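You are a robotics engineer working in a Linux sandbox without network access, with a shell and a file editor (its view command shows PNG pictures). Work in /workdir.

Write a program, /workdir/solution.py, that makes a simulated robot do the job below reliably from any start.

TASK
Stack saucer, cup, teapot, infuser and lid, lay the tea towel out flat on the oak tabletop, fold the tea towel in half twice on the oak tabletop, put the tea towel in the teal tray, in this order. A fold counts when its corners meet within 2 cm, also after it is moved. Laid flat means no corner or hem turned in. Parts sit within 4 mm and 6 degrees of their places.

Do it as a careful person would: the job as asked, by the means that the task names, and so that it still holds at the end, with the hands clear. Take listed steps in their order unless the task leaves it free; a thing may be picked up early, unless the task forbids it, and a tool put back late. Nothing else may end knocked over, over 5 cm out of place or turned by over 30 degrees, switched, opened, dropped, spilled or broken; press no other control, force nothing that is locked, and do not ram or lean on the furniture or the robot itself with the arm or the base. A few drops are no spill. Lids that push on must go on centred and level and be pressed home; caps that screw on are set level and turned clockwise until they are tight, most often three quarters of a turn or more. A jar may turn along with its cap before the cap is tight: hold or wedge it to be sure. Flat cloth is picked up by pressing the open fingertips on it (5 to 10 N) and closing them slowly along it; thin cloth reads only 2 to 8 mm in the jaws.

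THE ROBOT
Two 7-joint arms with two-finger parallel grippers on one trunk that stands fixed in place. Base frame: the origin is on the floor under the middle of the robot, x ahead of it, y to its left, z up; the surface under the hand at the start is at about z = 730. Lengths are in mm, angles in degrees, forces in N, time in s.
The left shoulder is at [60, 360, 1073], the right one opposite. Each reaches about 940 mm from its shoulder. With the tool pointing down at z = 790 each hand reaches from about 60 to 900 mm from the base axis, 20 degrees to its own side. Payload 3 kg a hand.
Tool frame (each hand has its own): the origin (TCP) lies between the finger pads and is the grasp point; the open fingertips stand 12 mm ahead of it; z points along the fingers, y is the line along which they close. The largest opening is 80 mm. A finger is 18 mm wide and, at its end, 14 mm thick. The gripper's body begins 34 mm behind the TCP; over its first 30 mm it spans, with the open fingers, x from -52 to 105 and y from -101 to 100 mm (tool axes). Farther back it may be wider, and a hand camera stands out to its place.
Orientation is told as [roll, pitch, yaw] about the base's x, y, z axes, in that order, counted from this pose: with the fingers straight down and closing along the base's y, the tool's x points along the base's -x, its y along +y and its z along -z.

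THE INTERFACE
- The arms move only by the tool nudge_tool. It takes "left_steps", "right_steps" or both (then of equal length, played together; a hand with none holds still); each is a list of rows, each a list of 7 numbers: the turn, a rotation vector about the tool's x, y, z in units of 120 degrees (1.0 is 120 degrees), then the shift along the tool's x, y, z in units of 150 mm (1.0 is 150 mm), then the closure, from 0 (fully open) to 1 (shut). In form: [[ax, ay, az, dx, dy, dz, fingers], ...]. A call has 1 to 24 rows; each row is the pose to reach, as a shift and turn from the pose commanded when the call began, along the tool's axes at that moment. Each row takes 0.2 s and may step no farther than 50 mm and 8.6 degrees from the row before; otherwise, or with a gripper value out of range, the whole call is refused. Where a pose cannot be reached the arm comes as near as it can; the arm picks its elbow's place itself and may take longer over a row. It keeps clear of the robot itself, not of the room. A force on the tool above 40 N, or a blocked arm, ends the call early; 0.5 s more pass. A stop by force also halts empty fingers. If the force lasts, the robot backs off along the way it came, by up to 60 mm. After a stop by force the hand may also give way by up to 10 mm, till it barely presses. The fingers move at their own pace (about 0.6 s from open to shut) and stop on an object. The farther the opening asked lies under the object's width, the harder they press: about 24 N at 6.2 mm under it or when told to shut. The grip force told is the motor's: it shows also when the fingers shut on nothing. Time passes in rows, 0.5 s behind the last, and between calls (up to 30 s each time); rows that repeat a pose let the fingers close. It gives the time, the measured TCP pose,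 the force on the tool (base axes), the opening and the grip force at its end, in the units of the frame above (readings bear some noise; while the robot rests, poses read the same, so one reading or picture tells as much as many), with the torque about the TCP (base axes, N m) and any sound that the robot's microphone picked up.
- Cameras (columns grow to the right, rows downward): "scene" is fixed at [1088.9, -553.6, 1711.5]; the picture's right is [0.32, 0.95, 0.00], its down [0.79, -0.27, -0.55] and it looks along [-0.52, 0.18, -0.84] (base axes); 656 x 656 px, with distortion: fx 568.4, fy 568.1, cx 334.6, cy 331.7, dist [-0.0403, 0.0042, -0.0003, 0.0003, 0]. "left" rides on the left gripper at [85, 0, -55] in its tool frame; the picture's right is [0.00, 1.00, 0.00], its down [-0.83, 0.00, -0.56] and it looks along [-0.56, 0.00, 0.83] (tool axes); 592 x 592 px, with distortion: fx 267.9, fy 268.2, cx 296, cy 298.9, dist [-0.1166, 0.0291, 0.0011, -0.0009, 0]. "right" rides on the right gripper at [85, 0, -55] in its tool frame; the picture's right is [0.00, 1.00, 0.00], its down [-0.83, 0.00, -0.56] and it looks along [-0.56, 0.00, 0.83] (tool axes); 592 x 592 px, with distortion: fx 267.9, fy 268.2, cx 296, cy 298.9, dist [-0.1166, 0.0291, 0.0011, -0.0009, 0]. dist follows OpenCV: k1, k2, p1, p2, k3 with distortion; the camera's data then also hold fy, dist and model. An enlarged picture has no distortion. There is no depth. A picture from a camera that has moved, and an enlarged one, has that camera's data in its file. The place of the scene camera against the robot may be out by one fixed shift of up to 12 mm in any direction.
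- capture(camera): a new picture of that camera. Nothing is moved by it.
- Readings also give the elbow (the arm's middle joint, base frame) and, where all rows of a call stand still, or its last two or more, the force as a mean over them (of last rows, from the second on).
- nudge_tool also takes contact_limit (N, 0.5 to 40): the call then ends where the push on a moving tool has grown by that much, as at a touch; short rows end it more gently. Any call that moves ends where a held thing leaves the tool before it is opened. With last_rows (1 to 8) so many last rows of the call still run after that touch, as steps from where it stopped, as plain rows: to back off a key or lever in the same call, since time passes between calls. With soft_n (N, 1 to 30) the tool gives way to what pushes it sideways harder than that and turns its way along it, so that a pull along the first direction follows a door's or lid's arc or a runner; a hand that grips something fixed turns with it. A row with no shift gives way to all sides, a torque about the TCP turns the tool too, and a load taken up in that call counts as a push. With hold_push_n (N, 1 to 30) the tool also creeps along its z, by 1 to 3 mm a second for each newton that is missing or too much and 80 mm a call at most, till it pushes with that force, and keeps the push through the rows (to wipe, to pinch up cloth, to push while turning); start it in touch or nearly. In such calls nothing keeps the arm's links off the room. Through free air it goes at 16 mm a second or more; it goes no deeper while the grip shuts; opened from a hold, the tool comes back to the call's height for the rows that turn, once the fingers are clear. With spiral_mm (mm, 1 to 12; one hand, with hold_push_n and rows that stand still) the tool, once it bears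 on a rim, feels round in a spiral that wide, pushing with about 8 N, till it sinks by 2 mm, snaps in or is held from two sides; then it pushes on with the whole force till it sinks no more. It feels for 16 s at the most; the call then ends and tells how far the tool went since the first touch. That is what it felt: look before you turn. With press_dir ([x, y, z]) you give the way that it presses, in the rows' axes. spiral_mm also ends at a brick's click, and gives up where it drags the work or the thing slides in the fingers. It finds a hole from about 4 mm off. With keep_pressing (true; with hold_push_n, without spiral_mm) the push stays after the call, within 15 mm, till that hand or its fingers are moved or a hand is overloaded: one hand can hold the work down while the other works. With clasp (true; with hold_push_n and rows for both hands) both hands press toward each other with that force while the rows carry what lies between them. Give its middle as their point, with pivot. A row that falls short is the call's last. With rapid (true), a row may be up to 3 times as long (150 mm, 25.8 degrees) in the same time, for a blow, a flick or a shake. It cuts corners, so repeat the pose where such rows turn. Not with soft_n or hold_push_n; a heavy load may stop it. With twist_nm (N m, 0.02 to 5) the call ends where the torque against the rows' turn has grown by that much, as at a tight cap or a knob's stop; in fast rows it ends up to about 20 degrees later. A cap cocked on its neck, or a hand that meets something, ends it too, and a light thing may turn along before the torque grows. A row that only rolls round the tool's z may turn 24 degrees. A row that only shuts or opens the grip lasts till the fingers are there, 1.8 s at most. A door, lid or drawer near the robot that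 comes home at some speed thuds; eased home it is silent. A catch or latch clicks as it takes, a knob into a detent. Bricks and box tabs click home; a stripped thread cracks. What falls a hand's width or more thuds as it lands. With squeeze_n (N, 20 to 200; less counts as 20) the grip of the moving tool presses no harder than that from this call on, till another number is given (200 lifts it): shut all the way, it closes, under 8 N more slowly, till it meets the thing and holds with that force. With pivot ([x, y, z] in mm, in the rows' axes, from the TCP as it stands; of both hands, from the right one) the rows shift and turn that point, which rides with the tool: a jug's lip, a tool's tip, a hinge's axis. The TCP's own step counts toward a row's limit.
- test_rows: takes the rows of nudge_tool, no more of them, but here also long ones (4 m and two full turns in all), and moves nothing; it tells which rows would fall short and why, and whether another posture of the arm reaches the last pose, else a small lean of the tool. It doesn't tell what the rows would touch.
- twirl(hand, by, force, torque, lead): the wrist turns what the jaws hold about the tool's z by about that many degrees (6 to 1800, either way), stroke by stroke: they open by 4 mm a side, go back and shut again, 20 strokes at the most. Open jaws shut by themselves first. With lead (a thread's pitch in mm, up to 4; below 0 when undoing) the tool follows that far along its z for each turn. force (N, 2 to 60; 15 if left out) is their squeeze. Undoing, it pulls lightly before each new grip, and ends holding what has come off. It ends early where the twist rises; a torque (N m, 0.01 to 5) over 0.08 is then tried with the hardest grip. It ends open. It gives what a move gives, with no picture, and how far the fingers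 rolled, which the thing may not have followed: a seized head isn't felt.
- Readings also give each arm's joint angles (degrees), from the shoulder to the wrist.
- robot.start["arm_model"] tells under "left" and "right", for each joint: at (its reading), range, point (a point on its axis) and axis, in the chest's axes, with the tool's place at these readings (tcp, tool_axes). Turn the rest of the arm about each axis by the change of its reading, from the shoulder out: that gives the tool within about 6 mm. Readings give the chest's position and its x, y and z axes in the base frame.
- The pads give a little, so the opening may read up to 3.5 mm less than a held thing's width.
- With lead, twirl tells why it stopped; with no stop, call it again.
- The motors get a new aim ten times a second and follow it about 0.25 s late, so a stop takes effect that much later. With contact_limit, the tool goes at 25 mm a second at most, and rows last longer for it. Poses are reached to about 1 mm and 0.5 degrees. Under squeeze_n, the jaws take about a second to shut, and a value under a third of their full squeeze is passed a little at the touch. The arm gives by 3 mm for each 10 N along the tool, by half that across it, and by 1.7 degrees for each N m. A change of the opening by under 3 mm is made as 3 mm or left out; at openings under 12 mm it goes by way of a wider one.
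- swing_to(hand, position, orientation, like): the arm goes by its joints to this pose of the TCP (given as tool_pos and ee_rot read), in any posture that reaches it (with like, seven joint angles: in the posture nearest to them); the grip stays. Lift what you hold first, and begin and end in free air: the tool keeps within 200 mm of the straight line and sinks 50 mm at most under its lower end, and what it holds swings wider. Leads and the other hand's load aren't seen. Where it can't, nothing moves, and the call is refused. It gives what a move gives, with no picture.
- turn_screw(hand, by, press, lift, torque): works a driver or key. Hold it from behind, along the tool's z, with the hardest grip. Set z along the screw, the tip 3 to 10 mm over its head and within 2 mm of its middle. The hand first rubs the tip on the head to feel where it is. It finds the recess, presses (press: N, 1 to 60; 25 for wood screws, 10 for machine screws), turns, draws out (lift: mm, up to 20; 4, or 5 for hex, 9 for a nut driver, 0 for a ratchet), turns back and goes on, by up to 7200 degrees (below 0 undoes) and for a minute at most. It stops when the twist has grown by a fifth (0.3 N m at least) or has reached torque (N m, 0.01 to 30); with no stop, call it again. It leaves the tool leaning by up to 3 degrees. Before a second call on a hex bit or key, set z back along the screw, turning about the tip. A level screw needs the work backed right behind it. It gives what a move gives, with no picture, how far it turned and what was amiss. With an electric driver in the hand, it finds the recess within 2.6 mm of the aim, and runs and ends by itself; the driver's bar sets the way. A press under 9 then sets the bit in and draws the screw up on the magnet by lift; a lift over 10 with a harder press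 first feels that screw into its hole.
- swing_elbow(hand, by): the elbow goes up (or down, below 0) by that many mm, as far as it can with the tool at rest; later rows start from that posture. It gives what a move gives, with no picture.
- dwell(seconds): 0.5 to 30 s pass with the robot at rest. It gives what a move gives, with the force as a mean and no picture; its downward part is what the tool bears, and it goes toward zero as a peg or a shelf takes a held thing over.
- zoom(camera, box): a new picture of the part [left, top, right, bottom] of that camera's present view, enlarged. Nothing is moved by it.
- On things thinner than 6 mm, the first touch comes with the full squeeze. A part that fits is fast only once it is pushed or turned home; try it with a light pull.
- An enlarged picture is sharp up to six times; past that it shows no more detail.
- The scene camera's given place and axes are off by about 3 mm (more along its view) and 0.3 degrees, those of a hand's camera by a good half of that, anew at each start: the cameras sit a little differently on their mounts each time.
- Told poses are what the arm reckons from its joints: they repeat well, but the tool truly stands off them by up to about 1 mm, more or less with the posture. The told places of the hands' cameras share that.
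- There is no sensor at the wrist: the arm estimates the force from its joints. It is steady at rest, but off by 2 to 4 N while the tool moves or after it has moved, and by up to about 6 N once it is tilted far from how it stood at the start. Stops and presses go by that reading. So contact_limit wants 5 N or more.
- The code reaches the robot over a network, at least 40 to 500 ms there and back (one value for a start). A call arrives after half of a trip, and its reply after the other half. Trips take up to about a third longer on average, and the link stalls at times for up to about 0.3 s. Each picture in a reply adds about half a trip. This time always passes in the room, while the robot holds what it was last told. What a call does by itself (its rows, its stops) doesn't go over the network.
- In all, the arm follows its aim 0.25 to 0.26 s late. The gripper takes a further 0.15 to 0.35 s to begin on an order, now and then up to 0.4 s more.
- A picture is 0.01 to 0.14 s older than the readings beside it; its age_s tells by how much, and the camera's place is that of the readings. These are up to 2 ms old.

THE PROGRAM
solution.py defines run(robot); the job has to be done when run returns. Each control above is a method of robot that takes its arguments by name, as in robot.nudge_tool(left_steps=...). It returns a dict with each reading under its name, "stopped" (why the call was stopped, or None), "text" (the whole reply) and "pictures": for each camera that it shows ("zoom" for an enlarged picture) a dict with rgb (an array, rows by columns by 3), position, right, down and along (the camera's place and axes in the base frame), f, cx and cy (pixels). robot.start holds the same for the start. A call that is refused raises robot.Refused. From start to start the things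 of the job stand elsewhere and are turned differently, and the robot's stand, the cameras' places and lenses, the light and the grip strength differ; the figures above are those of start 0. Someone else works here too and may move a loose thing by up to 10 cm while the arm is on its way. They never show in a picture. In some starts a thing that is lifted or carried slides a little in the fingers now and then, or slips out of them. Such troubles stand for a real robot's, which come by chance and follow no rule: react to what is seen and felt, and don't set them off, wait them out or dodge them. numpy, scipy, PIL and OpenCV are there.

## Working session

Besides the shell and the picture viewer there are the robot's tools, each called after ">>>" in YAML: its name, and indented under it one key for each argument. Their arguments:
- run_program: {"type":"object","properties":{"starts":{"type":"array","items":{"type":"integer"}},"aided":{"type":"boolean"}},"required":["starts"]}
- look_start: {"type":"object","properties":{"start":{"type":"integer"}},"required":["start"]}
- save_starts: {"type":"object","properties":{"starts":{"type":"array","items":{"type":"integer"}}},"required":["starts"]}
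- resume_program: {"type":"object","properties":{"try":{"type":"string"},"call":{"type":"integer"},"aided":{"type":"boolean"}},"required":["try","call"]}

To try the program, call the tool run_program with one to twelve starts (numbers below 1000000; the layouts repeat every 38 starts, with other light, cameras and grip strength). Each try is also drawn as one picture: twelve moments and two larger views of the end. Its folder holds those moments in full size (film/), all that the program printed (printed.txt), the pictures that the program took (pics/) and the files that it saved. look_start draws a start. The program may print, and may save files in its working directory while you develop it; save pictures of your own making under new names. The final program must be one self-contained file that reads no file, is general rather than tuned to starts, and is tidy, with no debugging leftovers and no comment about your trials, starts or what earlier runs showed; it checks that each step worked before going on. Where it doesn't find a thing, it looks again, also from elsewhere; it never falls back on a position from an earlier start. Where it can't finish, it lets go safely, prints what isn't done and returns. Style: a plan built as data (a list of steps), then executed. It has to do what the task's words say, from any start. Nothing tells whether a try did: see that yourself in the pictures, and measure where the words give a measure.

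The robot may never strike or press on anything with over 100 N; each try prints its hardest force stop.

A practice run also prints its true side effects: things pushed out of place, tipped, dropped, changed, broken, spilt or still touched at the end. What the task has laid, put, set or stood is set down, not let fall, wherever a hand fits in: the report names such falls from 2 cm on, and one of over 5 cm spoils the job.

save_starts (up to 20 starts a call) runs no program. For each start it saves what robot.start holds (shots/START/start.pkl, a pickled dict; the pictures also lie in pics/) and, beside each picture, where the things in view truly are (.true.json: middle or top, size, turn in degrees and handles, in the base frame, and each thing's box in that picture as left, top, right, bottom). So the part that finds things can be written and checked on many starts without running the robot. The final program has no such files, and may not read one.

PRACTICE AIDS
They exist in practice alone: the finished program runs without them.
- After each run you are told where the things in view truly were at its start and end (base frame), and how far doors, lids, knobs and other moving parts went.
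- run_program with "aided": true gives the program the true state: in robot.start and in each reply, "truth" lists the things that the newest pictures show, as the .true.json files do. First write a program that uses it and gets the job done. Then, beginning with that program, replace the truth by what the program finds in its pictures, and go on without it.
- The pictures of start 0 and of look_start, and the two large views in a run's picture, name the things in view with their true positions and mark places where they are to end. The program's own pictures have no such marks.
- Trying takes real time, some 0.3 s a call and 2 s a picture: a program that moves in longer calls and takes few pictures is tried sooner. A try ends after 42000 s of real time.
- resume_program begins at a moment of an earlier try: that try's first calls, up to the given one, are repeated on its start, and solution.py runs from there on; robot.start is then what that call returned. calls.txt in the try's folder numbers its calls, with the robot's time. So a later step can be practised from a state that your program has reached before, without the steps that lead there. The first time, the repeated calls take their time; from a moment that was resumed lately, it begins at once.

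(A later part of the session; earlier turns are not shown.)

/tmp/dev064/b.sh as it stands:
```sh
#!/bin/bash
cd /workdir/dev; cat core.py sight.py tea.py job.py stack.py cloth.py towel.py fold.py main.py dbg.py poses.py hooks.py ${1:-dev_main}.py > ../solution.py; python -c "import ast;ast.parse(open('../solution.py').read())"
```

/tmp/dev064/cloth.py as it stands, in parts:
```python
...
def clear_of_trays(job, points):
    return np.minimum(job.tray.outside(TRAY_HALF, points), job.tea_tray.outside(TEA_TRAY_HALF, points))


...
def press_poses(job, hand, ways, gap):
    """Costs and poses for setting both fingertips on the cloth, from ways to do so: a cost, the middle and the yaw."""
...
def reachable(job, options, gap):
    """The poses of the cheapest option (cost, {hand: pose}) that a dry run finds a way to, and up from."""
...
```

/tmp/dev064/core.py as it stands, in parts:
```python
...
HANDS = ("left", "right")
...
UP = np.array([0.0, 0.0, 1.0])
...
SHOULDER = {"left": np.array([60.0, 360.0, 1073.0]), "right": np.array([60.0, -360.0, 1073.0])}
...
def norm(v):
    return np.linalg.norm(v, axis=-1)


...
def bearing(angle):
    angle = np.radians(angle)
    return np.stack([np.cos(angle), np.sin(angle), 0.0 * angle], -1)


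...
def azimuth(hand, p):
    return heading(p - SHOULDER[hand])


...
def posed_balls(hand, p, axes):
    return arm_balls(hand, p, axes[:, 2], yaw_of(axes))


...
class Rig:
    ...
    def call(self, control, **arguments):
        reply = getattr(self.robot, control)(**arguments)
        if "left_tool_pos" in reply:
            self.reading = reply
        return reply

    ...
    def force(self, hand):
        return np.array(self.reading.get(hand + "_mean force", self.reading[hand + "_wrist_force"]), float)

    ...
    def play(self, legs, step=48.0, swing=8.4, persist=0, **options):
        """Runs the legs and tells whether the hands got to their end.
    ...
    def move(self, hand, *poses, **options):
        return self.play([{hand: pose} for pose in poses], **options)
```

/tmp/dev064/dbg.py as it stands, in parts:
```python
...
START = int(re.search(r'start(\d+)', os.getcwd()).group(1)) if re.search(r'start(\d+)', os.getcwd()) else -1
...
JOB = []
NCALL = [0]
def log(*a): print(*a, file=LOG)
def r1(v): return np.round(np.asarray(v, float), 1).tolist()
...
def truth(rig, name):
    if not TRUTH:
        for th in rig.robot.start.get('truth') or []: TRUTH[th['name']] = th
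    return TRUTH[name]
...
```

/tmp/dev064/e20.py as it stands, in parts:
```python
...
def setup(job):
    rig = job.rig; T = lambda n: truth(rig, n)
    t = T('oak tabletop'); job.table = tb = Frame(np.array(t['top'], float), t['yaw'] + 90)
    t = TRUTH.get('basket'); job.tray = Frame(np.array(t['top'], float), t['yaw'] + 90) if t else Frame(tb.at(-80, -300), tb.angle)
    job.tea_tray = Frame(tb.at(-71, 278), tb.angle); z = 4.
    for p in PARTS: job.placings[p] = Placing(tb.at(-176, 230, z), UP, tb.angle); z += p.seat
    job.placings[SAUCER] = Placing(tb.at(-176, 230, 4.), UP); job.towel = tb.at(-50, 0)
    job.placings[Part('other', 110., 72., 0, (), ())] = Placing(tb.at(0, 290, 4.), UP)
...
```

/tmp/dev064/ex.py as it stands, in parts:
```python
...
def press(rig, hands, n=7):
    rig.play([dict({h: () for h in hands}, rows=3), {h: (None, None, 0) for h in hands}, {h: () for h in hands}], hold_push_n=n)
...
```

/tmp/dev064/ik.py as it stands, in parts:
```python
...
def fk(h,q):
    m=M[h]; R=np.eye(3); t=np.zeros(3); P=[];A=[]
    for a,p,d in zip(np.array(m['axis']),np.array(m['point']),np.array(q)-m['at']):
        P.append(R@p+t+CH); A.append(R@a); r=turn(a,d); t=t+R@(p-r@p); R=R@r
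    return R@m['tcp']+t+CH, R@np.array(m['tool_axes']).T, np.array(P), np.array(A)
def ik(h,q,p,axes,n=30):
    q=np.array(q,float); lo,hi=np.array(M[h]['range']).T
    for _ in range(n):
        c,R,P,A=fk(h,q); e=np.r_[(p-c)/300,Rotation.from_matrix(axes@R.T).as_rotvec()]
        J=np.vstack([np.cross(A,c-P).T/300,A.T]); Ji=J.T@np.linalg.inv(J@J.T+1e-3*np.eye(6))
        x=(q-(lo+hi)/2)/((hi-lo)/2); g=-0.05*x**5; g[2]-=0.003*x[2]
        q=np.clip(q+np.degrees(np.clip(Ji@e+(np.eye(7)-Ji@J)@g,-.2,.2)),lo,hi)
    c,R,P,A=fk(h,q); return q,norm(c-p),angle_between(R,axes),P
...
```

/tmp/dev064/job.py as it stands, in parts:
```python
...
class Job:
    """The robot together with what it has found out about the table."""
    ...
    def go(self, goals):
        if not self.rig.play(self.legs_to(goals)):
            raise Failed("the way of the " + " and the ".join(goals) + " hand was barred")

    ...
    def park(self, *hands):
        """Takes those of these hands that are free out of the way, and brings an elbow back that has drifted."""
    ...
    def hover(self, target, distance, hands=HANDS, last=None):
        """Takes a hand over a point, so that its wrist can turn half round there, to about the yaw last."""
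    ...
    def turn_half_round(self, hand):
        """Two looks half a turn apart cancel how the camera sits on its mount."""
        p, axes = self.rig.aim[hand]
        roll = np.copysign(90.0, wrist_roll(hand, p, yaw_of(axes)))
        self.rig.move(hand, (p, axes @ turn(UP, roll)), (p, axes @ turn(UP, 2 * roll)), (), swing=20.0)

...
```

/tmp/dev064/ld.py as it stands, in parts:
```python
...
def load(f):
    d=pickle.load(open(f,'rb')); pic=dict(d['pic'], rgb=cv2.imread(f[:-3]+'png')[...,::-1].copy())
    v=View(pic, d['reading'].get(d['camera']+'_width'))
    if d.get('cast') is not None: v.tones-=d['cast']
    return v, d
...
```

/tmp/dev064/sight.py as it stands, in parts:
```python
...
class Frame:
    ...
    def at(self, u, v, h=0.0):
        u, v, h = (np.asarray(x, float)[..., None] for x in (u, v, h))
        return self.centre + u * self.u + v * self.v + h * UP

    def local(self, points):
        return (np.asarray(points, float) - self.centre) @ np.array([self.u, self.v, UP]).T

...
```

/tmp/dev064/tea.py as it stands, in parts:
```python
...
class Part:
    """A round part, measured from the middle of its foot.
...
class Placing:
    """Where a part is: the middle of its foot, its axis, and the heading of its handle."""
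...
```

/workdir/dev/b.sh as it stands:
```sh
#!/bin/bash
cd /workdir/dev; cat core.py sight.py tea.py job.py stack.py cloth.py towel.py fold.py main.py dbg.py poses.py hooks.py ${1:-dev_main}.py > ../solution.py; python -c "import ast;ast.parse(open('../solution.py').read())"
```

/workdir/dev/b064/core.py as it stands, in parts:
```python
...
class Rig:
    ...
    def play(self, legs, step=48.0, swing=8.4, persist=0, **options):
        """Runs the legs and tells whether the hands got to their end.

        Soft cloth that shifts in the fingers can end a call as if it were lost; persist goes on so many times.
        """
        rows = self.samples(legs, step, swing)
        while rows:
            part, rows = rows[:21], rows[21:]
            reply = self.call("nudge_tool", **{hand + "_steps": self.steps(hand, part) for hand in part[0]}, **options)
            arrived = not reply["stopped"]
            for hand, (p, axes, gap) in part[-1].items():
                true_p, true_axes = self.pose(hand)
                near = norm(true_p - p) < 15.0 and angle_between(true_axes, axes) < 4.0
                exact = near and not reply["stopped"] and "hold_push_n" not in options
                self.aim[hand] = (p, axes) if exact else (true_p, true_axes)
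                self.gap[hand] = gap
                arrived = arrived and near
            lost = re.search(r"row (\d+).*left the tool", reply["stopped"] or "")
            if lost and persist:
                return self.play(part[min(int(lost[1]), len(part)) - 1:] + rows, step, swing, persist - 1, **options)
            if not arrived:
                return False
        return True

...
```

```bash
cd /workdir; cat dev/ld.py | head -20; cat > /tmp/k1.py <<'E'
exec(open('/workdir/dev/ik.py').read())
np.set_printoptions(precision=0,suppress=True,linewidth=200)
print(M['right']['range'])
def show(run,n):
    import glob
    fs=sorted(glob.glob('/workdir/runs/%s/shots/*.pkl'%run),key=lambda f:int(f.split('/')[-1][:-4]))
    f=min(fs,key=lambda f:abs(int(f.split('/')[-1][:-4])-n-0.2)); r=pickle.load(open(f,'rb'))['reading']; print(run,f[-8:])
    for h in HANDS:
        q=r[h+'_joint angles']; c,R,P,A=fk(h,q); print(' ',h,'q',np.array(q),'tcp',c,'elbow',P[3],'wrist',P[5],P[6], 'model elbow',posed_balls(h,c,R)[8])
show('064_start532',539); show('064_start564',503); show('064_start536',427); show('064_start536',440)
E
python /tmp/k1.py
```

```text
import sys, pickle, glob, json, os
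_src=''.join(open('/workdir/dev/%s.py'%m).read() for m in ('core','sight','tea','job','stack','cloth','towel') if os.path.exists('/workdir/dev/%s.py'%m))
def note(*a): pass
exec(compile(_src,'lib','exec'))
def load(f):
    d=pickle.load(open(f,'rb')); pic=dict(d['pic'], rgb=cv2.imread(f[:-3]+'png')[...,::-1].copy())
    v=View(pic, d['reading'].get(d['camera']+'_width'))
    if d.get('cast') is not None: v.tones-=d['cast']
    return v, d
def shot(run, n): return load(glob.glob('/workdir/runs/%s/shots/%03d.pkl'%(run,n))[0])
def sample(view, P):
    v,seen=view.sample(view.rgb,P); return (v*np.where(seen,1,0.4)[...,None]).astype(np.uint8)
def start(n):
    s=pickle.load(open('/workdir/shots/%d/start.pkl'%n,'rb')); T={}
    for c in ('scene','left','right'):
        d=json.load(open('/workdir/shots/%d/pics/000_%s.true.json'%(n,c)))
        for t in (d if isinstance(d,list) else d['things']): T[t['name']]=t
    return s,T
def save(im,name='a'): cv2.imwrite('/workdir/view/%s.png'%name,np.ascontiguousarray(im)[...,::-1])
def tile(ims,cols):
[[-164.0, 164.0], [-99.0, 99.0], [-164.0, 164.0], [6.0, 174.0], [-164.0, 164.0], [-33.0, 179.0], [-209.0, 119.0]]
064_start532 /539.pkl
  left q [ 52.  57.  14.  50. -12.  66. -25.] tcp [ 483. -336.  959.] elbow [ 235.  106. 1180.] wrist [ 429. -234. 1152.] [ 476. -324. 1058.] model elbow [ 220.   97. 1181.]
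  right q [ -82.   -6.   57.  141.    7.   43. -122.] tcp [ 486. -564.  959.] elbow [ 130. -362. 1392.] wrist [ 411. -518. 1166.] [ 486. -563. 1059.] model elbow [ 117. -387. 1393.]
064_start564 /512.pkl
  left q [-82. -30. 110.  54.  46.  50.  17.] tcp [ 471. -254. 1530.] elbow [ 113.  171. 1334.] wrist [ 326.  -82. 1546.] [ 421. -179. 1574.] model elbow [ 155.  218. 1351.]
  right q [  95.  -42. -109.   96.   36.  112. -111.] tcp [ 544. -458. 1183.] elbow [ 157. -585. 1289.] wrist [ 535. -677. 1232.] [ 578. -551. 1192.] model elbow [ 220. -465. 1337.]
064_start536 /408.pkl
  left q [106.  60. -40.  94.  28.  22. -13.] tcp [ 330. -318.  792.] elbow [  25.   52. 1177.] wrist [ 211. -206.  947.] [ 289. -300.  881.] model elbow [ 150.   83. 1220.]
  right q [ -48.  -40.   53.  161.   45.   36. -192.] tcp [ 453. -379.  993.] elbow [  -3. -194. 1347.] wrist [ 324. -313. 1166.] [ 425. -369. 1088.] model elbow [ -12. -359. 1391.]
064_start536 /408.pkl
  left q [106.  60. -40.  94.  28.  22. -13.] tcp [ 330. -318.  792.] elbow [  25.   52. 1177.] wrist [ 211. -206.  947.] [ 289. -300.  881.] model elbow [ 150.   83. 1220.]
  right q [ -48.  -40.   53.  161.   45.   36. -192.] tcp [ 453. -379.  993.] elbow [  -3. -194. 1347.] wrist [ 324. -313. 1166.] [ 425. -369. 1088.] model elbow [ -12. -359. 1391.]
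```

```bash
cd /workdir; grep -h -E "passed its limit" runs/06[234]_*/log.txt | sed -E 's/ real=[0-9]+//; s/nudge_tool //; s/, /,/g; s/STOP stopped in//; s/the force on the tool passed its limit//; s/stops so far.*//; s/t=[0-9.]+//; s/\[-?[0-9]+\.[0-9]+,-?[0-9]+\.[0-9]+,-?[0-9]+\.[0-9]+\] F/F/g' | cut -c1-250 | head -24
```

```text
#57 L[1] [496.2,294.2,814.4] F[-1.07,-2.9,1.68] w51.8/40   row 1 (left hand):  at 40 N (the readings are from after the stop); the commanded pose is now the measured one 
#271 R[13] [486.8,-316.7,743.9] F[-0.35,0.13,8.43] w37.1/1   row 7 (right hand):  at 49 N (the readings are from after the stop); the commanded pose is now the measured one 
#326 L[13] [317.4,-325.5,744.4] F[-1.7,-0.34,4.2] w42.0/0 R[13] [321.8,-577.2,744.1] F[-0.65,0.09,6.28] w41.8/0   row 5 (right hand):  at 50 N (the readings are from after the stop); the commanded pose is now the measured one 
#342 L[13] [316.8,-324.3,744.6] F[-1.33,0.25,6.86] w32.9/0 R[13] [322.5,-575.3,744.9] F[-1.01,-0.45,5.91] w32.8/0   row 8 (right hand):  at 73 N (the readings are from after the stop); the commanded pose is now the measured one 
#358 L[13] [316.2,-323.9,744.6] F[-0.83,0.6,5.76] w36.0/0 R[13] [317.3,-575.1,744.1] F[-0.26,-0.13,5.03] w36.7/0   row 7 (right hand):  at 56 N (the readings are from after the stop); the commanded pose is now the measured one 
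#332 L[13] [310.5,-334.2,743.9] F[0.33,0.09,0.76] w42.3/0 R[13] [321.8,-584.6,744.3] F[-1.18,0.5,7.56] w42.0/0   row 4 (right hand):  at 57 N (the readings are from after the stop); the commanded pose is now the measured one 
#348 L[13] [314.3,-333.1,744.1] F[-0.05,0.76,7.27] w28.7/0 R[13] [324.2,-582.9,744.7] F[-1.04,1.16,7.35] w29.0/0   row 9 (right hand):  at 61 N (the readings are from after the stop); the commanded pose is now the measured one 
#364 L[13] [315.8,-333.8,743.8] F[0.95,0.57,3.29] w42.0/0 R[13] [324.2,-584.3,744.3] F[-1.06,1.32,5.79] w42.0/0   row 5 (right hand):  at 49 N (the readings are from after the stop); the commanded pose is now the measured one 
#380 L[13] [314.4,-334.2,744.0] F[0.34,2.79,6.44] w36.5/0 R[13] [323.6,-584.5,745.1] F[-0.44,0.58,6.42] w36.0/0   row 7 (right hand):  at 55 N (the readings are from after the stop); the commanded pose is now the measured one 
#396 L[13] [313.7,-334.2,743.9] F[0.06,1.94,4.5] w41.8/0 R[13] [317.7,-580.8,744.8] F[-0.27,1.85,5.5] w42.0/0   row 5 (right hand):  at 67 N (the readings are from after the stop); the commanded pose is now the measured one 
#412 L[13] [315.2,-334.6,743.9] F[-0.02,0.91,5.98] w36.5/0 R[13] [319.0,-580.2,744.7] F[-0.36,0.77,5.31] w36.2/0   row 7 (right hand):  at 62 N (the readings are from after the stop); the commanded pose is now the measured one 
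#428 L[13] [314.3,-333.8,744.2] F[0.52,1.2,6.15] w36.5/0 R[13] [317.3,-579.6,744.5] F[0.02,0.03,5.43] w36.5/0   row 7 (right hand):  at 69 N (the readings are from after the stop); the commanded pose is now the measured one 
#444 L[13] [314.9,-334.6,743.8] F[0.63,1.62,6.92] w32.8/0 R[13] [316.1,-580.3,744.2] F[0.03,1.58,7.18] w33.6/0   row 8 (right hand):  at 56 N (the readings are from after the stop); the commanded pose is now the measured one 
#637 R[3] [608.4,-467.6,744.1] F[-0.4,0.7,3.5] w80.0/0   row 3 (right hand):  at 54 N (the readings are from after the stop); the commanded pose is now the measured one 
#210 L[14] [440.8,28.2,744.1] F[-2.41,0.13,6.98] w42.7/0 R[14] [437.2,-201.1,744.0] F[-0.55,-1.46,6.85] w46.9/0   row 7 (right hand):  at 53 N (the readings are from after the stop); the commanded pose is now the measured one 
#235 R[13] [356.8,-99.5,744.0] F[-0.51,-1.03,7.1] w24.0/0   row 10 (right hand):  at 52 N (the readings are from after the stop); the commanded pose is now the measured one 
#280 R[3] [548.5,-62.2,744.9] F[0.4,0.4,1.7] w80.1/0   row 3 (right hand):  at 50 N (the readings are from after the stop); the commanded pose is now the measured one 
#664 R[13] [427.2,-404.7,745.1] F[-1.78,0.85,6.99] w37.0/0   row 7 (right hand):  at 82 N (the readings are from after the stop); the commanded pose is now the measured one 
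#678 R[16] [428.4,-407.8,745.3] F[-2.84,0.17,6.09] w56.0/0   row 5 (right hand):  at 62 N (the readings are from after the stop); the commanded pose is now the measured one 
```

```bash
cd /workdir; cat > dev/e34.py <<'E'

def q(rig, h): return str(np.round(rig.reading[h + '_joint angles']).astype(int).tolist()).replace(' ', '') + str(np.round(rig.reading[h + '_elbow']).astype(int).tolist()).replace(' ', '')
def run(robot):
    job = Job(robot); JOB.append(job); setup(job); rig = job.rig
    job.placings[Part('other2', 170., 90., 0, (), ())] = Placing(job.table.at(-90, 300, 4.), UP)
    try:
        job.park('left')
        t = truth(rig, 'tea towel'); c = np.array(t['centre'], float); log('towel', job.table.local(c), t.get('size'))
        spots = [job.table.at(u, v) for u in (-255., -235.) for v in np.arange(-160., 101., 20.)]
        spots = [p for p in spots if 325 < norm((p - SHOULDER['right'])[:2]) < 415 and norm((p - c)[:2]) > 150 and clear_of_trays(job, p) > 50]
        log('spots', len(spots))
        rng = np.random.default_rng(START)
        for k in range(16):
            point = spots[rng.integers(len(spots))]; yaw = job.table.angle + (90., 0.)[k // 2 % 2]
            options = [o for o in press_poses(job, 'right', [(0., point, yaw)], 42.) if o[1]['right'][1][2, 2] < -0.999]
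            if not options: continue
            job.hover(job.table.at(-80, -20), 360., ['right']); job.turn_half_round('right')
            poses = reachable(job, options, 42.); p, axes = poses['right']
            job.go({'right': (p + UP * 60, axes, 42.)}); before = q(rig, 'right')
            mode = 'A' if k % 2 else 'B'
            if k % 4 == 3:
                mode = 'C'; rep = rig.call('swing_elbow', hand='right', by=100); log('   > elbow', before, q(rig, 'right'))
            rig.move('right', (p + UP * 12,), (p + UP * 4,), step=26.); n = NCALL[0]; q0 = q(rig, 'right')
            if mode != 'B':
                rig.play([{'right': (), 'rows': 6}, {'right': (None, None, 14.), 'rows': 7}], hold_push_n=9., press_dir=[0., 0., 1.])
            else:
                rig.move('right', (p - UP * 2,), (), step=3.)
                for _ in range(2):
                    f = rig.force('right')[2]
                    if abs(f - 9) > 1.5: rig.move('right', (rig.aim['right'][0] - UP * np.clip(0.3 * (9 - f), -2, 3),), ())
                rig.play([{'right': (None, None, 14.), 'rows': 7}])
            log('   > press', mode, 'd=%d' % norm((p - SHOULDER['right'])[:2]), 'STOPPED' if rig.reading['stopped'] else 'ok', r1(rig.force('right')), q0, q(rig, 'right'))
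            rig.move('right', (p + UP * 70, None, 42.))
    except Exception:
        import traceback; log(traceback.format_exc())
E
bash dev/b.sh e34; echo ok
```

```text
ok
```

>>> run_program:
  starts: [0,4,32,26]
  aided: true

```text
start 0: the program ran to its end; ended at 5 s after 2 calls; force stops 0; side effects: none; picture: runs/065_start0/film.png
truly, at the start (base frame, mm): blue-rimmed saucer middle [385.0, -170.0, 741.0], turned -90.0 degrees; wide teacup middle [520.0, -170.0, 759.0], turned 90.0 degrees; little teapot middle [608.0, -93.0, 770.0], turned -90.0 degrees; tea infuser middle [455.0, -47.0, 758.0], turned -90.0 degrees; teapot lid middle [368.0, -47.0, 748.0], turned -90.0 degrees; tea towel middle [549.0, -422.0, 750.0], its own corners [[488.0, -400.0, 737.0], [448.0, -464.0, 731.0], [528.0, -448.0, 758.0], [670.0, -305.0, 731.0]], 26% lying open; oak tabletop top [561.0, -400.0, 730.0], turned -90.0 degrees; basket top [493.0, -701.0, 734.0], turned -92.0 degrees; wooden tea tray middle [490.0, -122.0, 737.0], turned -90.0 degrees; pepper mill middle [950.0, 110.0, 960.0], turned 0.0 degrees; coffee mill middle [990.0, -130.0, 982.0], turned 0.0 degrees; coffee mill drawer middle [990.0, -157.0, 944.0], slid to -0.0 (shut 0.0, open 70.0); teal tray middle [493.0, -701.0, 747.0], turned -92.0 degrees; coffee mill crank middle [1048.0, -130.0, 1088.0], turned to -0.0 degrees (shut 0.0, open 360.0)
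truly, at the end (base frame, mm): blue-rimmed saucer middle [385.0, -170.0, 741.0], turned -90.0 degrees; wide teacup middle [520.0, -170.0, 759.0], turned 90.0 degrees; little teapot middle [608.0, -93.0, 770.0], turned -90.0 degrees; tea infuser middle [455.0, -47.0, 758.0], turned -90.0 degrees; teapot lid middle [368.0, -47.0, 748.0], turned -90.0 degrees; tea towel middle [549.0, -422.0, 750.0], its own corners [[488.0, -400.0, 737.0], [448.0, -464.0, 731.0], [528.0, -448.0, 758.0], [670.0, -305.0, 731.0]], 26% lying open; oak tabletop top [561.0, -400.0, 730.0], turned -90.0 degrees; basket top [493.0, -701.0, 734.0], turned -92.0 degrees; teal tray middle [493.0, -701.0, 747.0], turned -92.0 degrees
truly, parts that move: coffee mill drawer slides from 0 (shut) to 70 (open) mm: -0 at the start, -0 to -0 on the way, -0 at the end; coffee mill crank turns from 0 (shut) to 360 (open) degrees: -0 at the start, -0 to -0 on the way, -0 at the end

start 4: the program ran to its end; ended at 286 s after 160 calls; force stops 11, the hardest at 70 N; side effects: none; picture: runs/065_start4/film.png
truly, at the start (base frame, mm): blue-rimmed saucer middle [435.0, -170.0, 741.0], turned -90.0 degrees; wide teacup middle [570.0, -170.0, 759.0], turned 90.0 degrees; little teapot middle [658.0, -93.0, 770.0], turned -90.0 degrees; tea infuser middle [505.0, -47.0, 758.0], turned -90.0 degrees; teapot lid middle [418.0, -47.0, 748.0], turned -90.0 degrees; tea towel middle [592.0, -403.0, 752.0], its own corners [[519.0, -380.0, 735.0], [491.0, -449.0, 731.0], [581.0, -465.0, 762.0], [677.0, -289.0, 731.0]], 21% lying open; oak tabletop top [611.0, -400.0, 730.0], turned -90.0 degrees; basket top [490.0, -695.0, 734.0], turned -95.0 degrees; teal tray middle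 [490.0, -695.0, 747.0], turned -95.0 degrees; wooden tea tray middle [540.0, -122.0, 737.0], turned -90.0 degrees
truly, at the end (base frame, mm): blue-rimmed saucer middle [435.0, -170.0, 741.0], turned -90.0 degrees; wide teacup middle [570.0, -170.0, 759.0], turned 90.0 degrees; little teapot middle [658.0, -93.0, 770.0], turned -90.0 degrees; tea infuser middle [505.0, -47.0, 758.0], turned -90.0 degrees; teapot lid middle [418.0, -47.0, 748.0], turned -90.0 degrees; tea towel middle [592.0, -403.0, 752.0], its own corners [[519.0, -380.0, 735.0], [491.0, -449.0, 731.0], [581.0, -465.0, 762.0], [677.0, -289.0, 731.0]], 21% lying open; oak tabletop top [611.0, -400.0, 730.0], turned -90.0 degrees; basket top [490.0, -695.0, 734.0], turned -95.0 degrees; teal tray middle [490.0, -695.0, 747.0], turned -95.0 degrees; wooden tea tray middle [540.0, -122.0, 737.0], turned -90.0 degrees

start 32: the program ran to its end; ended at 5 s after 2 calls; force stops 0; side effects: none; picture: runs/065_start32/film.png
truly, at the start (base frame, mm): blue-rimmed saucer middle [324.0, -133.0, 741.0], turned -86.0 degrees; wide teacup middle [459.0, -124.0, 759.0], turned 94.0 degrees; little teapot middle [544.0, 5.0, 771.0], turned 4.0 degrees; tea infuser middle [385.0, -6.0, 758.0], turned -86.0 degrees; teapot lid middle [299.0, -12.0, 748.0], turned -86.0 degrees; tea towel middle [474.0, -356.0, 747.0], its own corners [[418.0, -343.0, 735.0], [388.0, -444.0, 738.0], [404.0, -369.0, 766.0], [535.0, -228.0, 731.0]], 30% lying open; oak tabletop top [511.0, -350.0, 730.0], turned -90.0 degrees; basket top [416.0, -652.0, 734.0], turned -86.0 degrees; wooden tea tray middle [426.0, -78.0, 737.0], turned -86.0 degrees; teal tray middle [416.0, -652.0, 747.0],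 turned -86.0 degrees
truly, at the end (base frame, mm): blue-rimmed saucer middle [324.0, -133.0, 741.0], turned -86.0 degrees; wide teacup middle [459.0, -124.0, 759.0], turned 94.0 degrees; little teapot middle [544.0, 5.0, 771.0], turned 4.0 degrees; tea infuser middle [385.0, -6.0, 758.0], turned -86.0 degrees; teapot lid middle [299.0, -12.0, 748.0], turned -86.0 degrees; tea towel middle [474.0, -356.0, 747.0], its own corners [[418.0, -343.0, 735.0], [388.0, -444.0, 738.0], [404.0, -369.0, 766.0], [535.0, -228.0, 731.0]], 30% lying open; oak tabletop top [511.0, -350.0, 730.0], turned -90.0 degrees; basket top [416.0, -652.0, 734.0], turned -86.0 degrees; teal tray middle [416.0, -652.0, 747.0], turned -86.0 degrees

start 26: the program ran to its end; ended at 288 s after 155 calls; force stops 11, the hardest at 63 N; side effects: none; picture: runs/065_start26/film.png
truly, at the start (base frame, mm): blue-rimmed saucer middle [332.0, 182.0, 741.0], turned -91.0 degrees; wide teacup middle [467.0, 179.0, 759.0], turned 89.0 degrees; little teapot middle [556.0, 253.0, 770.0], turned -91.0 degrees; tea infuser middle [405.0, 304.0, 758.0], turned -91.0 degrees; teapot lid middle [318.0, 306.0, 748.0], turned -91.0 degrees; tea towel middle [415.0, -70.0, 750.0], its own corners [[339.0, -57.0, 732.0], [306.0, -119.0, 733.0], [409.0, -115.0, 754.0], [488.0, 39.0, 731.0]], 23% lying open; oak tabletop top [511.0, -50.0, 730.0], turned -90.0 degrees; basket top [436.0, -351.0, 734.0], turned -90.0 degrees; teal tray middle [436.0, -351.0, 747.0], turned -90.0 degrees; wooden tea tray middle [438.0, 228.0, 737.0], turned -91.0 degrees; cover board middle [690.0, -288.0, 607.0], turned -90.0 degrees; coffee mill middle [940.0, 220.0, 982.0], turned 0.0 degrees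; coffee mill drawer middle [940.0, 193.0, 944.0], slid to -0.0 (shut 0.0, open 70.0); pepper mill middle [900.0, 460.0, 960.0], turned 0.0 degrees
truly, at the end (base frame, mm): blue-rimmed saucer middle [332.0, 182.0, 741.0], turned -91.0 degrees; wide teacup middle [467.0, 179.0, 759.0], turned 89.0 degrees; little teapot middle [556.0, 253.0, 770.0], turned -91.0 degrees; tea infuser middle [405.0, 304.0, 758.0], turned -91.0 degrees; teapot lid middle [318.0, 306.0, 748.0], turned -91.0 degrees; tea towel middle [415.0, -70.0, 750.0], its own corners [[339.0, -57.0, 732.0], [306.0, -119.0, 733.0], [409.0, -115.0, 754.0], [488.0, 39.0, 731.0]], 23% lying open; oak tabletop top [511.0, -50.0, 730.0], turned -90.0 degrees; basket top [436.0, -351.0, 734.0], turned -90.0 degrees; teal tray middle [436.0, -351.0, 747.0], turned -90.0 degrees; wooden tea tray middle [438.0, 228.0, 737.0], turned -91.0 degrees
truly, parts that move: coffee mill drawer slides from 0 (shut) to 70 (open) mm: -0 at the start, -0 to -0 on the way, -0 at the end
```

```bash
cd /workdir; for r in 4 26; do grep -E "> (press|elbow)" runs/065_start$r/log.txt | cut -c1-200; done; grep -h "passed its" runs/065_start{4,26}/log.txt | sed -E 's/ real=[0-9]+//; s/nudge_tool //; s/, /,/g; s/STOP stopped in//; s/the force on the tool passed its limit//; s/\(the readings.*//; s/t=[0-9.]+//' | cut -c1-150; grep -h swing_elbow runs/065_start4/log.txt | head -2 | cut -c1-300
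```

```text
   > press B d=338 STOPPED [-3.3, -0.3, 9.6] [-24,20,-1,162,-17,-2,82][229,-437,1342] [-22,21,-3,162,-17,-3,82][236,-436,1337]
   > press A d=325 STOPPED [-0.9, -1.4, 7.5] [-16,20,-4,164,-26,-3,95][235,-417,1343] [-15,21,-6,163,-25,-5,95][242,-417,1338]
   > press B d=331 STOPPED [-3.6, -1.8, 10.0] [-19,20,-1,164,-12,-3,-9][233,-423,1343] [-18,21,-2,163,-12,-4,-9][240,-422,1338]
   > elbow [-26,7,-1,163,1,10,-27][170,-414,1376] [-26,7,-1,163,1,10,-27][169,-414,1376]
   > press C d=354 STOPPED [-2.7, -0.8, 6.4] [-28,21,0,160,-4,0,-24][227,-448,1340] [-28,22,0,160,-4,-2,-24][232,-450,1335]
   > press B d=325 STOPPED [-3.4, -1.9, 7.8] [-14,20,0,165,0,-4,-105][238,-405,1343] [-14,21,0,164,0,-5,-104][244,-406,1339]
   > press A d=325 ok [-0.9, -0.8, 7.4] [-14,19,1,164,3,-4,-106][238,-404,1344] [-14,21,1,164,2,-5,-106][244,-406,1339]
   > press B d=325 STOPPED [-3.0, -2.9, 11.8] [-14,20,-2,164,-9,-4,-7][240,-409,1341] [-14,21,-2,164,-10,-5,-7][243,-411,1339]
   > elbow [-26,7,-4,164,3,9,-34][163,-418,1377] [-26,7,-4,164,3,9,-34][163,-418,1377]
   > press C d=346 STOPPED [-2.1, -1.8, 2.7] [-30,20,1,161,7,-1,-36][222,-453,1341] [-30,22,1,161,7,-2,-36][227,-457,1336]
   > press B d=354 STOPPED [-1.8, -0.8, 9.3] [-26,20,-1,160,2,0,62][229,-442,1340] [-27,22,0,160,2,-2,61][234,-447,1336]
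   > press A d=345 STOPPED [-2.5, -1.3, 6.0] [-22,20,0,161,7,-1,61][233,-430,1341] [-23,22,1,161,7,-2,60][238,-434,1336]
   > press B d=327 ok [-2.8, -0.6, 7.1] [-24,20,5,164,25,-3,-44][231,-428,1343] [-25,21,5,163,25,-5,-44][237,-432,1338]
   > elbow [-5,9,-20,162,17,11,-42][181,-400,1374] [-5,9,-20,162,17,11,-42][181,-400,1374]
   > press C d=363 ok [-1.2, -1.3, 7.9] [-20,22,-2,157,32,2,-54][240,-430,1336] [-21,23,-1,156,32,1,-54][245,-433,1332]
   > press B d=345 STOPPED [-2.5, 0.3, 10.0] [-19,21,2,160,30,-1,43][243,-419,1337] [-19,22,2,160,30,-2,43][245,-420,1335]
   > press A d=331 ok [-1.4, -1.0, 8.0] [-12,20,3,162,34,-2,47][244,-395,1341] [-15,22,6,162,34,-4,46][248,-401,1337]
   > press B d=345 ok [-1.9, -1.1, 11.3] [-1,23,-10,155,61,4,-71][258,-377,1332] [-2,24,-8,155,63,4,-72][261,-380,1330]
   > elbow [26,11,-44,164,40,11,-57][190,-360,1373] [-12,6,-14,166,10,8,-35][169,-403,1378]
   > press C d=336 ok [-2.8, -1.8, 8.2] [-25,21,2,162,21,-3,-44][232,-437,1340] [-27,21,3,162,21,-3,-45][234,-442,1337]
   > press B d=411 ok [0.8, -0.4, 8.4] [51,24,4,150,-15,6,-20][184,-198,1328] [52,25,3,150,-16,5,-20][186,-194,1324]
   > press A d=366 STOPPED [-0.4, -0.7, 6.6] [56,21,0,158,-8,1,-26][167,-201,1338] [56,22,0,157,-8,0,-27][171,-197,1333]
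   > press B d=383 STOPPED [-0.4, -1.5, 9.0] [61,22,-1,155,4,3,-124][155,-189,1334] [61,23,0,155,4,2,-124][159,-185,1331]
   > elbow [54,7,2,164,-1,10,-123][129,-262,1377] [54,7,2,164,-1,10,-123][129,-262,1377]
   > press C d=350 STOPPED [-0.6, 0.8, 7.5] [56,20,0,161,1,-1,-125][164,-205,1341] [56,22,0,160,0,-2,-125][168,-200,1336]
   > press B d=366 STOPPED [0.2, -1.6, 8.5] [53,21,1,157,-18,1,-18][176,-206,1337] [53,23,0,157,-18,0,-18][179,-202,1333]
   > press A d=333 ok [0.5, -1.2, 7.6] [52,20,-3,163,-22,-3,-19][179,-217,1342] [52,21,-4,162,-22,-4,-19][181,-211,1337]
   > press B d=366 STOPPED [-0.5, 0.9, 10.4] [53,22,1,157,-18,1,-109][178,-204,1335] [53,23,0,157,-18,0,-108][178,-202,1333]
   > elbow [32,13,24,154,-22,15,-104][167,-254,1363] [32,13,24,154,-22,15,-104][167,-254,1363]
   > press C d=401 STOPPED [0.7, 1.2, 5.3] [43,24,10,150,-35,7,-93][200,-210,1327] [44,26,9,150,-36,6,-92][202,-205,1323]
   > press B d=401 ok [-0.7, -1.7, 8.8] [27,27,22,148,-55,12,12][234,-235,1320] [28,28,21,147,-56,12,13][236,-231,1316]
   > press A d=401 ok [-0.5, -1.7, 7.9] [36,25,15,149,-46,9,5][214,-220,1325] [37,26,14,148,-46,8,6][217,-216,1321]
   > press B d=366 STOPPED [0.8, -1.0, 8.8] [39,23,8,154,-50,4,96][209,-225,1330] [40,24,7,154,-50,4,96][210,-223,1329]
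   > elbow [30,12,24,157,-22,13,75][161,-262,1368] [30,12,24,157,-22,13,75][161,-262,1368]
   > press C d=383 STOPPED [0.7, -1.0, 7.2] [42,23,8,153,-40,6,89][200,-217,1331] [43,24,7,152,-40,5,90][202,-212,1327]
   > press B d=411 STOPPED [-0.3, -2.0, 9.6] [47,24,6,150,-23,7,-15][192,-204,1327] [48,25,6,149,-23,6,-14][195,-199,1323]
   > press A d=383 STOPPED [1.1, -2.0, 6.9] [52,22,3,155,-18,3,-17][177,-202,1334] [53,24,2,154,-19,2,-16][179,-197,1330]
   > press B d=401 ok [-1.0, 1.0, 9.4] [58,23,2,152,-6,5,-115][165,-190,1331] [58,24,1,152,-6,4,-114][167,-184,1327]
   > elbow [46,7,9,164,-5,9,-121][134,-266,1377] [46,7,9,164,-5,9,-121][134,-266,1377]
   > press C d=350 STOPPED [0.9, -0.4, 6.7] [53,20,0,161,-7,-1,-119][171,-209,1340] [55,22,-1,160,-7,-2,-119][172,-202,1336]
#12 R[7] [376.3,-480.0,742.2] [0.0,0.0,-90.1] F[-3.31,-0.29,9.58] w33.7/0   row 2 (right hand):  at 65 N 
#21 R[13] [376.0,-440.1,742.3] [0.0,0.0,-89.9] F[-0.9,-1.36,7.47] w22.2/0   row 11 (right hand):  at 40 N 
#32 R[7] [375.5,-459.8,742.4] [0.0,0.0,0.1] F[-3.63,-1.82,9.98] w26.0/0   row 4 (right hand):  at 40 N 
#41 R[13] [376.8,-520.3,742.5] [0.0,0.0,0.1] F[-2.74,-0.82,6.4] w33.9/0   row 9 (right hand):  at 40 N 
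#51 R[7] [376.5,-439.8,742.4] [0.0,0.0,90.2] F[-3.4,-1.88,7.82] w29.5/0   row 3 (right hand):  at 40 N 
#68 R[3] [375.8,-440.3,742.6] [0.0,0.0,-0.1] F[-0.8,-3.1,-1.3] w41.6/0   row 2 (right hand):  at 40 N 
#71 R[7] [376.0,-440.5,742.4] [0.0,0.1,-0.1] F[-3.04,-2.87,11.8] w22.0/0   row 5 (right hand):  at 70 N 
#80 R[13] [357.5,-540.3,742.4] [0.0,0.0,0.1] F[-2.1,-1.79,2.69] w42.0/0   row 4 (right hand):  at 40 N 
#92 R[7] [375.9,-520.1,742.4] [0.0,0.0,-89.8] F[-1.83,-0.8,9.31] w14.3/0   row 7 (right hand):  at 40 N 
#101 R[13] [377.4,-499.9,742.3] [0.0,0.0,-89.9] F[-2.51,-1.33,5.96] w34.1/0   row 8 (right hand):  at 40 N 
#130 R[7] [376.9,-500.5,742.4] [0.0,0.0,-89.9] F[-2.52,0.29,9.95] w33.9/0   row 2 (right hand):  at 40 N 
#20 R[13] [256.7,-49.6,742.8] [0.0,0.0,90.2] F[-0.37,-0.73,6.63] w33.9/0   row 8 (right hand):  at 53 N 
#30 R[7] [255.2,-29.8,742.5] [0.0,0.0,-179.9] F[-0.44,-1.51,9.02] w33.6/0   row 2 (right hand):  at 50 N 
#40 R[13] [255.9,-70.2,742.5] [0.0,0.0,-179.8] F[-0.64,0.81,7.54] w18.0/0   row 12 (right hand):  at 40 N 
#50 R[7] [256.7,-49.9,742.5] [0.0,0.0,89.9] F[0.16,-1.57,8.46] w38.0/0   row 2 (right hand):  at 63 N 
#67 R[7] [255.9,-50.0,742.5] [0.0,0.0,180.0] F[-0.47,0.91,10.38] w22.0/0   row 5 (right hand):  at 40 N 
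#77 R[13] [256.9,-9.3,742.3] [0.0,0.0,179.9] F[0.66,1.17,5.32] w34.5/0   row 8 (right hand):  at 40 N 
#106 R[7] [255.5,-49.4,742.5] [0.0,0.0,0.3] F[0.81,-0.99,8.84] w36.5/0   row 2 (right hand):  at 63 N 
#115 R[13] [255.8,-30.6,742.4] [0.0,0.0,-0.1] F[0.66,-1.02,7.17] w33.9/0   row 8 (right hand):  at 40 N 
#125 R[7] [276.2,-10.0,742.6] [0.0,0.0,90.2] F[-0.27,-2.02,9.63] w33.9/0   row 2 (right hand):  at 41 N 
#133 R[13] [255.7,-30.2,742.3] [0.0,0.1,90.1] F[1.14,-2.02,6.86] w38.0/0   row 7 (right hand):  at 59 N 
#154 R[13] [256.8,-69.9,742.3] [0.0,0.1,-179.9] F[0.92,-0.42,6.73] w33.6/0   row 8 (right hand):  at 40 N 
#39 swing_elbow  real=1  right hand out of reach, approached as far as the arm can: row 1 stops so far: 3, the hardest at 65 N
#78 swing_elbow  real=1  right hand out of reach, approached as far as the arm can: row 1 stops so far: 7, the hardest at 70 N
```

```bash
cd /workdir; cat > dev/e34.py <<'E'

def q(rig, h): return str(np.round(rig.reading[h + '_joint angles']).astype(int).tolist()).replace(' ', '')
def run(robot):
    job = Job(robot); JOB.append(job); setup(job); rig = job.rig
    job.placings[Part('other2', 170., 90., 0, (), ())] = Placing(job.table.at(-90, 300, 4.), UP)
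    try:
        job.park('left')
        t = truth(rig, 'tea towel'); c = np.array(t['centre'], float)
        spots = [job.table.at(u, v) for u in (-255., -235.) for v in np.arange(-160., 141., 20.)]
        spots = [p for p in spots if 325 < norm((p - SHOULDER['right'])[:2]) < 520 and norm((p - c)[:2]) > 150 and clear_of_trays(job, p) > 50]
        rng = np.random.default_rng(START); done = 0
        for k in range(200):
            point = spots[rng.integers(len(spots))]; yaw = rng.uniform(0, 180); lean = rng.choice([0, 10, 10, 20, 20])
            options = [o for o in press_poses(job, 'right', [(0., point, yaw)], 42.) if abs(-o[1]['right'][1][2, 2] - np.cos(np.radians(lean))) < 1e-3 and o[0] < 100]
            if not options: continue
            try: poses = reachable(job, [options[rng.integers(len(options))]], 42.)
            except Failed: continue
            p, axes = poses['right']
            press(job, poses, 42., 9., 14.)
            out = bearing(azimuth('right', p))
            log('   > press', 'd=%d' % norm((p - SHOULDER['right'])[:2]), 'out %d side %d' % (np.degrees(axes[:, 2] @ out), np.degrees(axes[:, 2] @ np.cross(UP, out))), 'STOPPED' if 'limit' in (rig.reading['stopped'] or '') else 'ok', q(rig, 'right'))
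            rig.move('right', (p + UP * 70, None, 42.)); done += 1
            if done == 20: break
    except Exception:
        import traceback; log(traceback.format_exc())
E
bash dev/b.sh e34; echo ok
```

```text
ok
```

>>> run_program:
  starts: [4,26,27,5]
  aided: true

```text
start 4: the program ran to its end; ended at 185 s after 104 calls; force stops 4, the hardest at 46 N; side effects: none; picture: runs/066_start4/film.png
truly, at the start (base frame, mm): blue-rimmed saucer middle [435.0, -170.0, 741.0], turned -90.0 degrees; wide teacup middle [570.0, -170.0, 759.0], turned 90.0 degrees; little teapot middle [658.0, -93.0, 770.0], turned -90.0 degrees; tea infuser middle [505.0, -47.0, 758.0], turned -90.0 degrees; teapot lid middle [418.0, -47.0, 748.0], turned -90.0 degrees; tea towel middle [592.0, -403.0, 752.0], its own corners [[519.0, -380.0, 735.0], [491.0, -449.0, 731.0], [581.0, -465.0, 762.0], [677.0, -289.0, 731.0]], 21% lying open; oak tabletop top [611.0, -400.0, 730.0], turned -90.0 degrees; basket top [490.0, -695.0, 734.0], turned -95.0 degrees; teal tray middle [490.0, -695.0, 747.0], turned -95.0 degrees; wooden tea tray middle [540.0, -122.0, 737.0], turned -90.0 degrees
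truly, at the end (base frame, mm): blue-rimmed saucer middle [435.0, -170.0, 741.0], turned -90.0 degrees; wide teacup middle [570.0, -170.0, 759.0], turned 90.0 degrees; little teapot middle [658.0, -93.0, 770.0], turned -90.0 degrees; tea infuser middle [505.0, -47.0, 758.0], turned -90.0 degrees; teapot lid middle [418.0, -47.0, 748.0], turned -90.0 degrees; tea towel middle [592.0, -403.0, 752.0], its own corners [[519.0, -380.0, 735.0], [491.0, -449.0, 731.0], [581.0, -465.0, 762.0], [677.0, -289.0, 731.0]], 21% lying open; oak tabletop top [611.0, -400.0, 730.0], turned -90.0 degrees; basket top [490.0, -695.0, 734.0], turned -95.0 degrees; teal tray middle [490.0, -695.0, 747.0], turned -95.0 degrees

start 26: the program ran to its end; ended at 202 s after 104 calls; force stops 7, the hardest at 77 N; side effects: none; picture: runs/066_start26/film.png
truly, at the start (base frame, mm): blue-rimmed saucer middle [332.0, 182.0, 741.0], turned -91.0 degrees; wide teacup middle [467.0, 179.0, 759.0], turned 89.0 degrees; little teapot middle [556.0, 253.0, 770.0], turned -91.0 degrees; tea infuser middle [405.0, 304.0, 758.0], turned -91.0 degrees; teapot lid middle [318.0, 306.0, 748.0], turned -91.0 degrees; tea towel middle [415.0, -70.0, 750.0], its own corners [[339.0, -57.0, 732.0], [306.0, -119.0, 733.0], [409.0, -115.0, 754.0], [488.0, 39.0, 731.0]], 23% lying open; oak tabletop top [511.0, -50.0, 730.0], turned -90.0 degrees; basket top [436.0, -351.0, 734.0], turned -90.0 degrees; teal tray middle [436.0, -351.0, 747.0], turned -90.0 degrees; wooden tea tray middle [438.0, 228.0, 737.0], turned -91.0 degrees; cover board middle [690.0, -288.0, 607.0], turned -90.0 degrees; coffee mill middle [940.0, 220.0, 982.0], turned 0.0 degrees; coffee mill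 drawer middle [940.0, 193.0, 944.0], slid to -0.0 (shut 0.0, open 70.0); pepper mill middle [900.0, 460.0, 960.0], turned 0.0 degrees
truly, at the end (base frame, mm): blue-rimmed saucer middle [332.0, 182.0, 741.0], turned -91.0 degrees; wide teacup middle [467.0, 179.0, 759.0], turned 89.0 degrees; little teapot middle [556.0, 253.0, 770.0], turned -91.0 degrees; tea infuser middle [405.0, 304.0, 758.0], turned -91.0 degrees; teapot lid middle [318.0, 306.0, 748.0], turned -91.0 degrees; tea towel middle [415.0, -70.0, 750.0], its own corners [[339.0, -57.0, 732.0], [306.0, -119.0, 733.0], [409.0, -115.0, 754.0], [488.0, 39.0, 731.0]], 23% lying open; oak tabletop top [511.0, -50.0, 730.0], turned -90.0 degrees; basket top [436.0, -351.0, 734.0], turned -90.0 degrees; wooden tea tray middle [438.0, 228.0, 737.0], turned -91.0 degrees; teal tray middle [436.0, -351.0, 747.0], turned -90.0 degrees
truly, parts that move: coffee mill drawer slides from 0 (shut) to 70 (open) mm: -0 at the start, -0 to -0 on the way, -0 at the end

start 27: the program ran to its end; ended at 254 s after 110 calls; force stops 3, the hardest at 40 N; side effects: none; picture: runs/066_start27/film.png
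truly, at the start (base frame, mm): blue-rimmed saucer middle [335.0, 180.0, 741.0], turned -90.0 degrees; wide teacup middle [470.0, 180.0, 759.0], turned 90.0 degrees; little teapot middle [558.0, 257.0, 770.0], turned -90.0 degrees; tea infuser middle [405.0, 303.0, 758.0], turned -90.0 degrees; teapot lid middle [318.0, 303.0, 748.0], turned -90.0 degrees; tea towel middle [477.0, -72.0, 749.0], its own corners [[406.0, -37.0, 731.0], [362.0, -98.0, 731.0], [437.0, -107.0, 774.0], [536.0, 9.0, 752.0]], 23% lying open; oak tabletop top [511.0, -50.0, 730.0], turned -90.0 degrees; basket top [438.0, -351.0, 734.0], turned -89.0 degrees; wooden tea tray middle [440.0, 228.0, 737.0], turned -90.0 degrees; teal tray middle [438.0, -351.0, 747.0], turned -89.0 degrees; coffee mill middle [940.0, 220.0, 982.0], turned 0.0 degrees; coffee mill drawer middle [940.0, 193.0, 944.0], slid to -0.0 (shut 0.0, open 70.0)
truly, at the end (base frame, mm): blue-rimmed saucer middle [335.0, 180.0, 741.0], turned -90.0 degrees; wide teacup middle [470.0, 180.0, 759.0], turned 90.0 degrees; little teapot middle [558.0, 257.0, 770.0], turned -90.0 degrees; tea infuser middle [405.0, 303.0, 758.0], turned -90.0 degrees; teapot lid middle [318.0, 303.0, 748.0], turned -90.0 degrees; tea towel middle [477.0, -72.0, 749.0], its own corners [[406.0, -37.0, 731.0], [362.0, -98.0, 731.0], [437.0, -107.0, 774.0], [536.0, 9.0, 752.0]], 23% lying open; oak tabletop top [511.0, -50.0, 730.0], turned -90.0 degrees; basket top [438.0, -351.0, 734.0], turned -89.0 degrees; wooden tea tray middle [440.0, 228.0, 737.0], turned -90.0 degrees; teal tray middle [438.0, -351.0, 747.0], turned -89.0 degrees
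truly, parts that move: coffee mill drawer slides from 0 (shut) to 70 (open) mm: -0 at the start, -0 to -0 on the way, -0 at the end

start 5: the program ran to its end; ended at 212 s after 106 calls; force stops 4, the hardest at 48 N; side effects: none; picture: runs/066_start5/film.png
truly, at the start (base frame, mm): blue-rimmed saucer middle [435.0, -170.0, 741.0], turned -90.0 degrees; wide teacup middle [570.0, -170.0, 759.0], turned 90.0 degrees; little teapot middle [658.0, -93.0, 770.0], turned -90.0 degrees; tea infuser middle [505.0, -47.0, 758.0], turned -90.0 degrees; teapot lid middle [418.0, -47.0, 748.0], turned -90.0 degrees; tea towel middle [579.0, -414.0, 753.0], its own corners [[542.0, -364.0, 732.0], [471.0, -417.0, 731.0], [526.0, -453.0, 768.0], [708.0, -379.0, 749.0]], 22% lying open; oak tabletop top [611.0, -400.0, 730.0], turned -90.0 degrees; basket top [543.0, -700.0, 734.0], turned -89.0 degrees; wooden tea tray middle [540.0, -122.0, 737.0], turned -90.0 degrees; teal tray middle [543.0, -700.0, 747.0], turned -89.0 degrees
truly, at the end (base frame, mm): blue-rimmed saucer middle [435.0, -170.0, 741.0], turned -90.0 degrees; wide teacup middle [570.0, -170.0, 759.0], turned 90.0 degrees; little teapot middle [658.0, -93.0, 770.0], turned -90.0 degrees; tea infuser middle [505.0, -47.0, 758.0], turned -90.0 degrees; teapot lid middle [418.0, -47.0, 748.0], turned -90.0 degrees; tea towel middle [579.0, -414.0, 753.0], its own corners [[542.0, -364.0, 732.0], [471.0, -417.0, 731.0], [526.0, -453.0, 768.0], [708.0, -379.0, 749.0]], 22% lying open; oak tabletop top [611.0, -400.0, 730.0], turned -90.0 degrees; basket top [543.0, -700.0, 734.0], turned -89.0 degrees; teal tray middle [543.0, -700.0, 747.0], turned -89.0 degrees
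```

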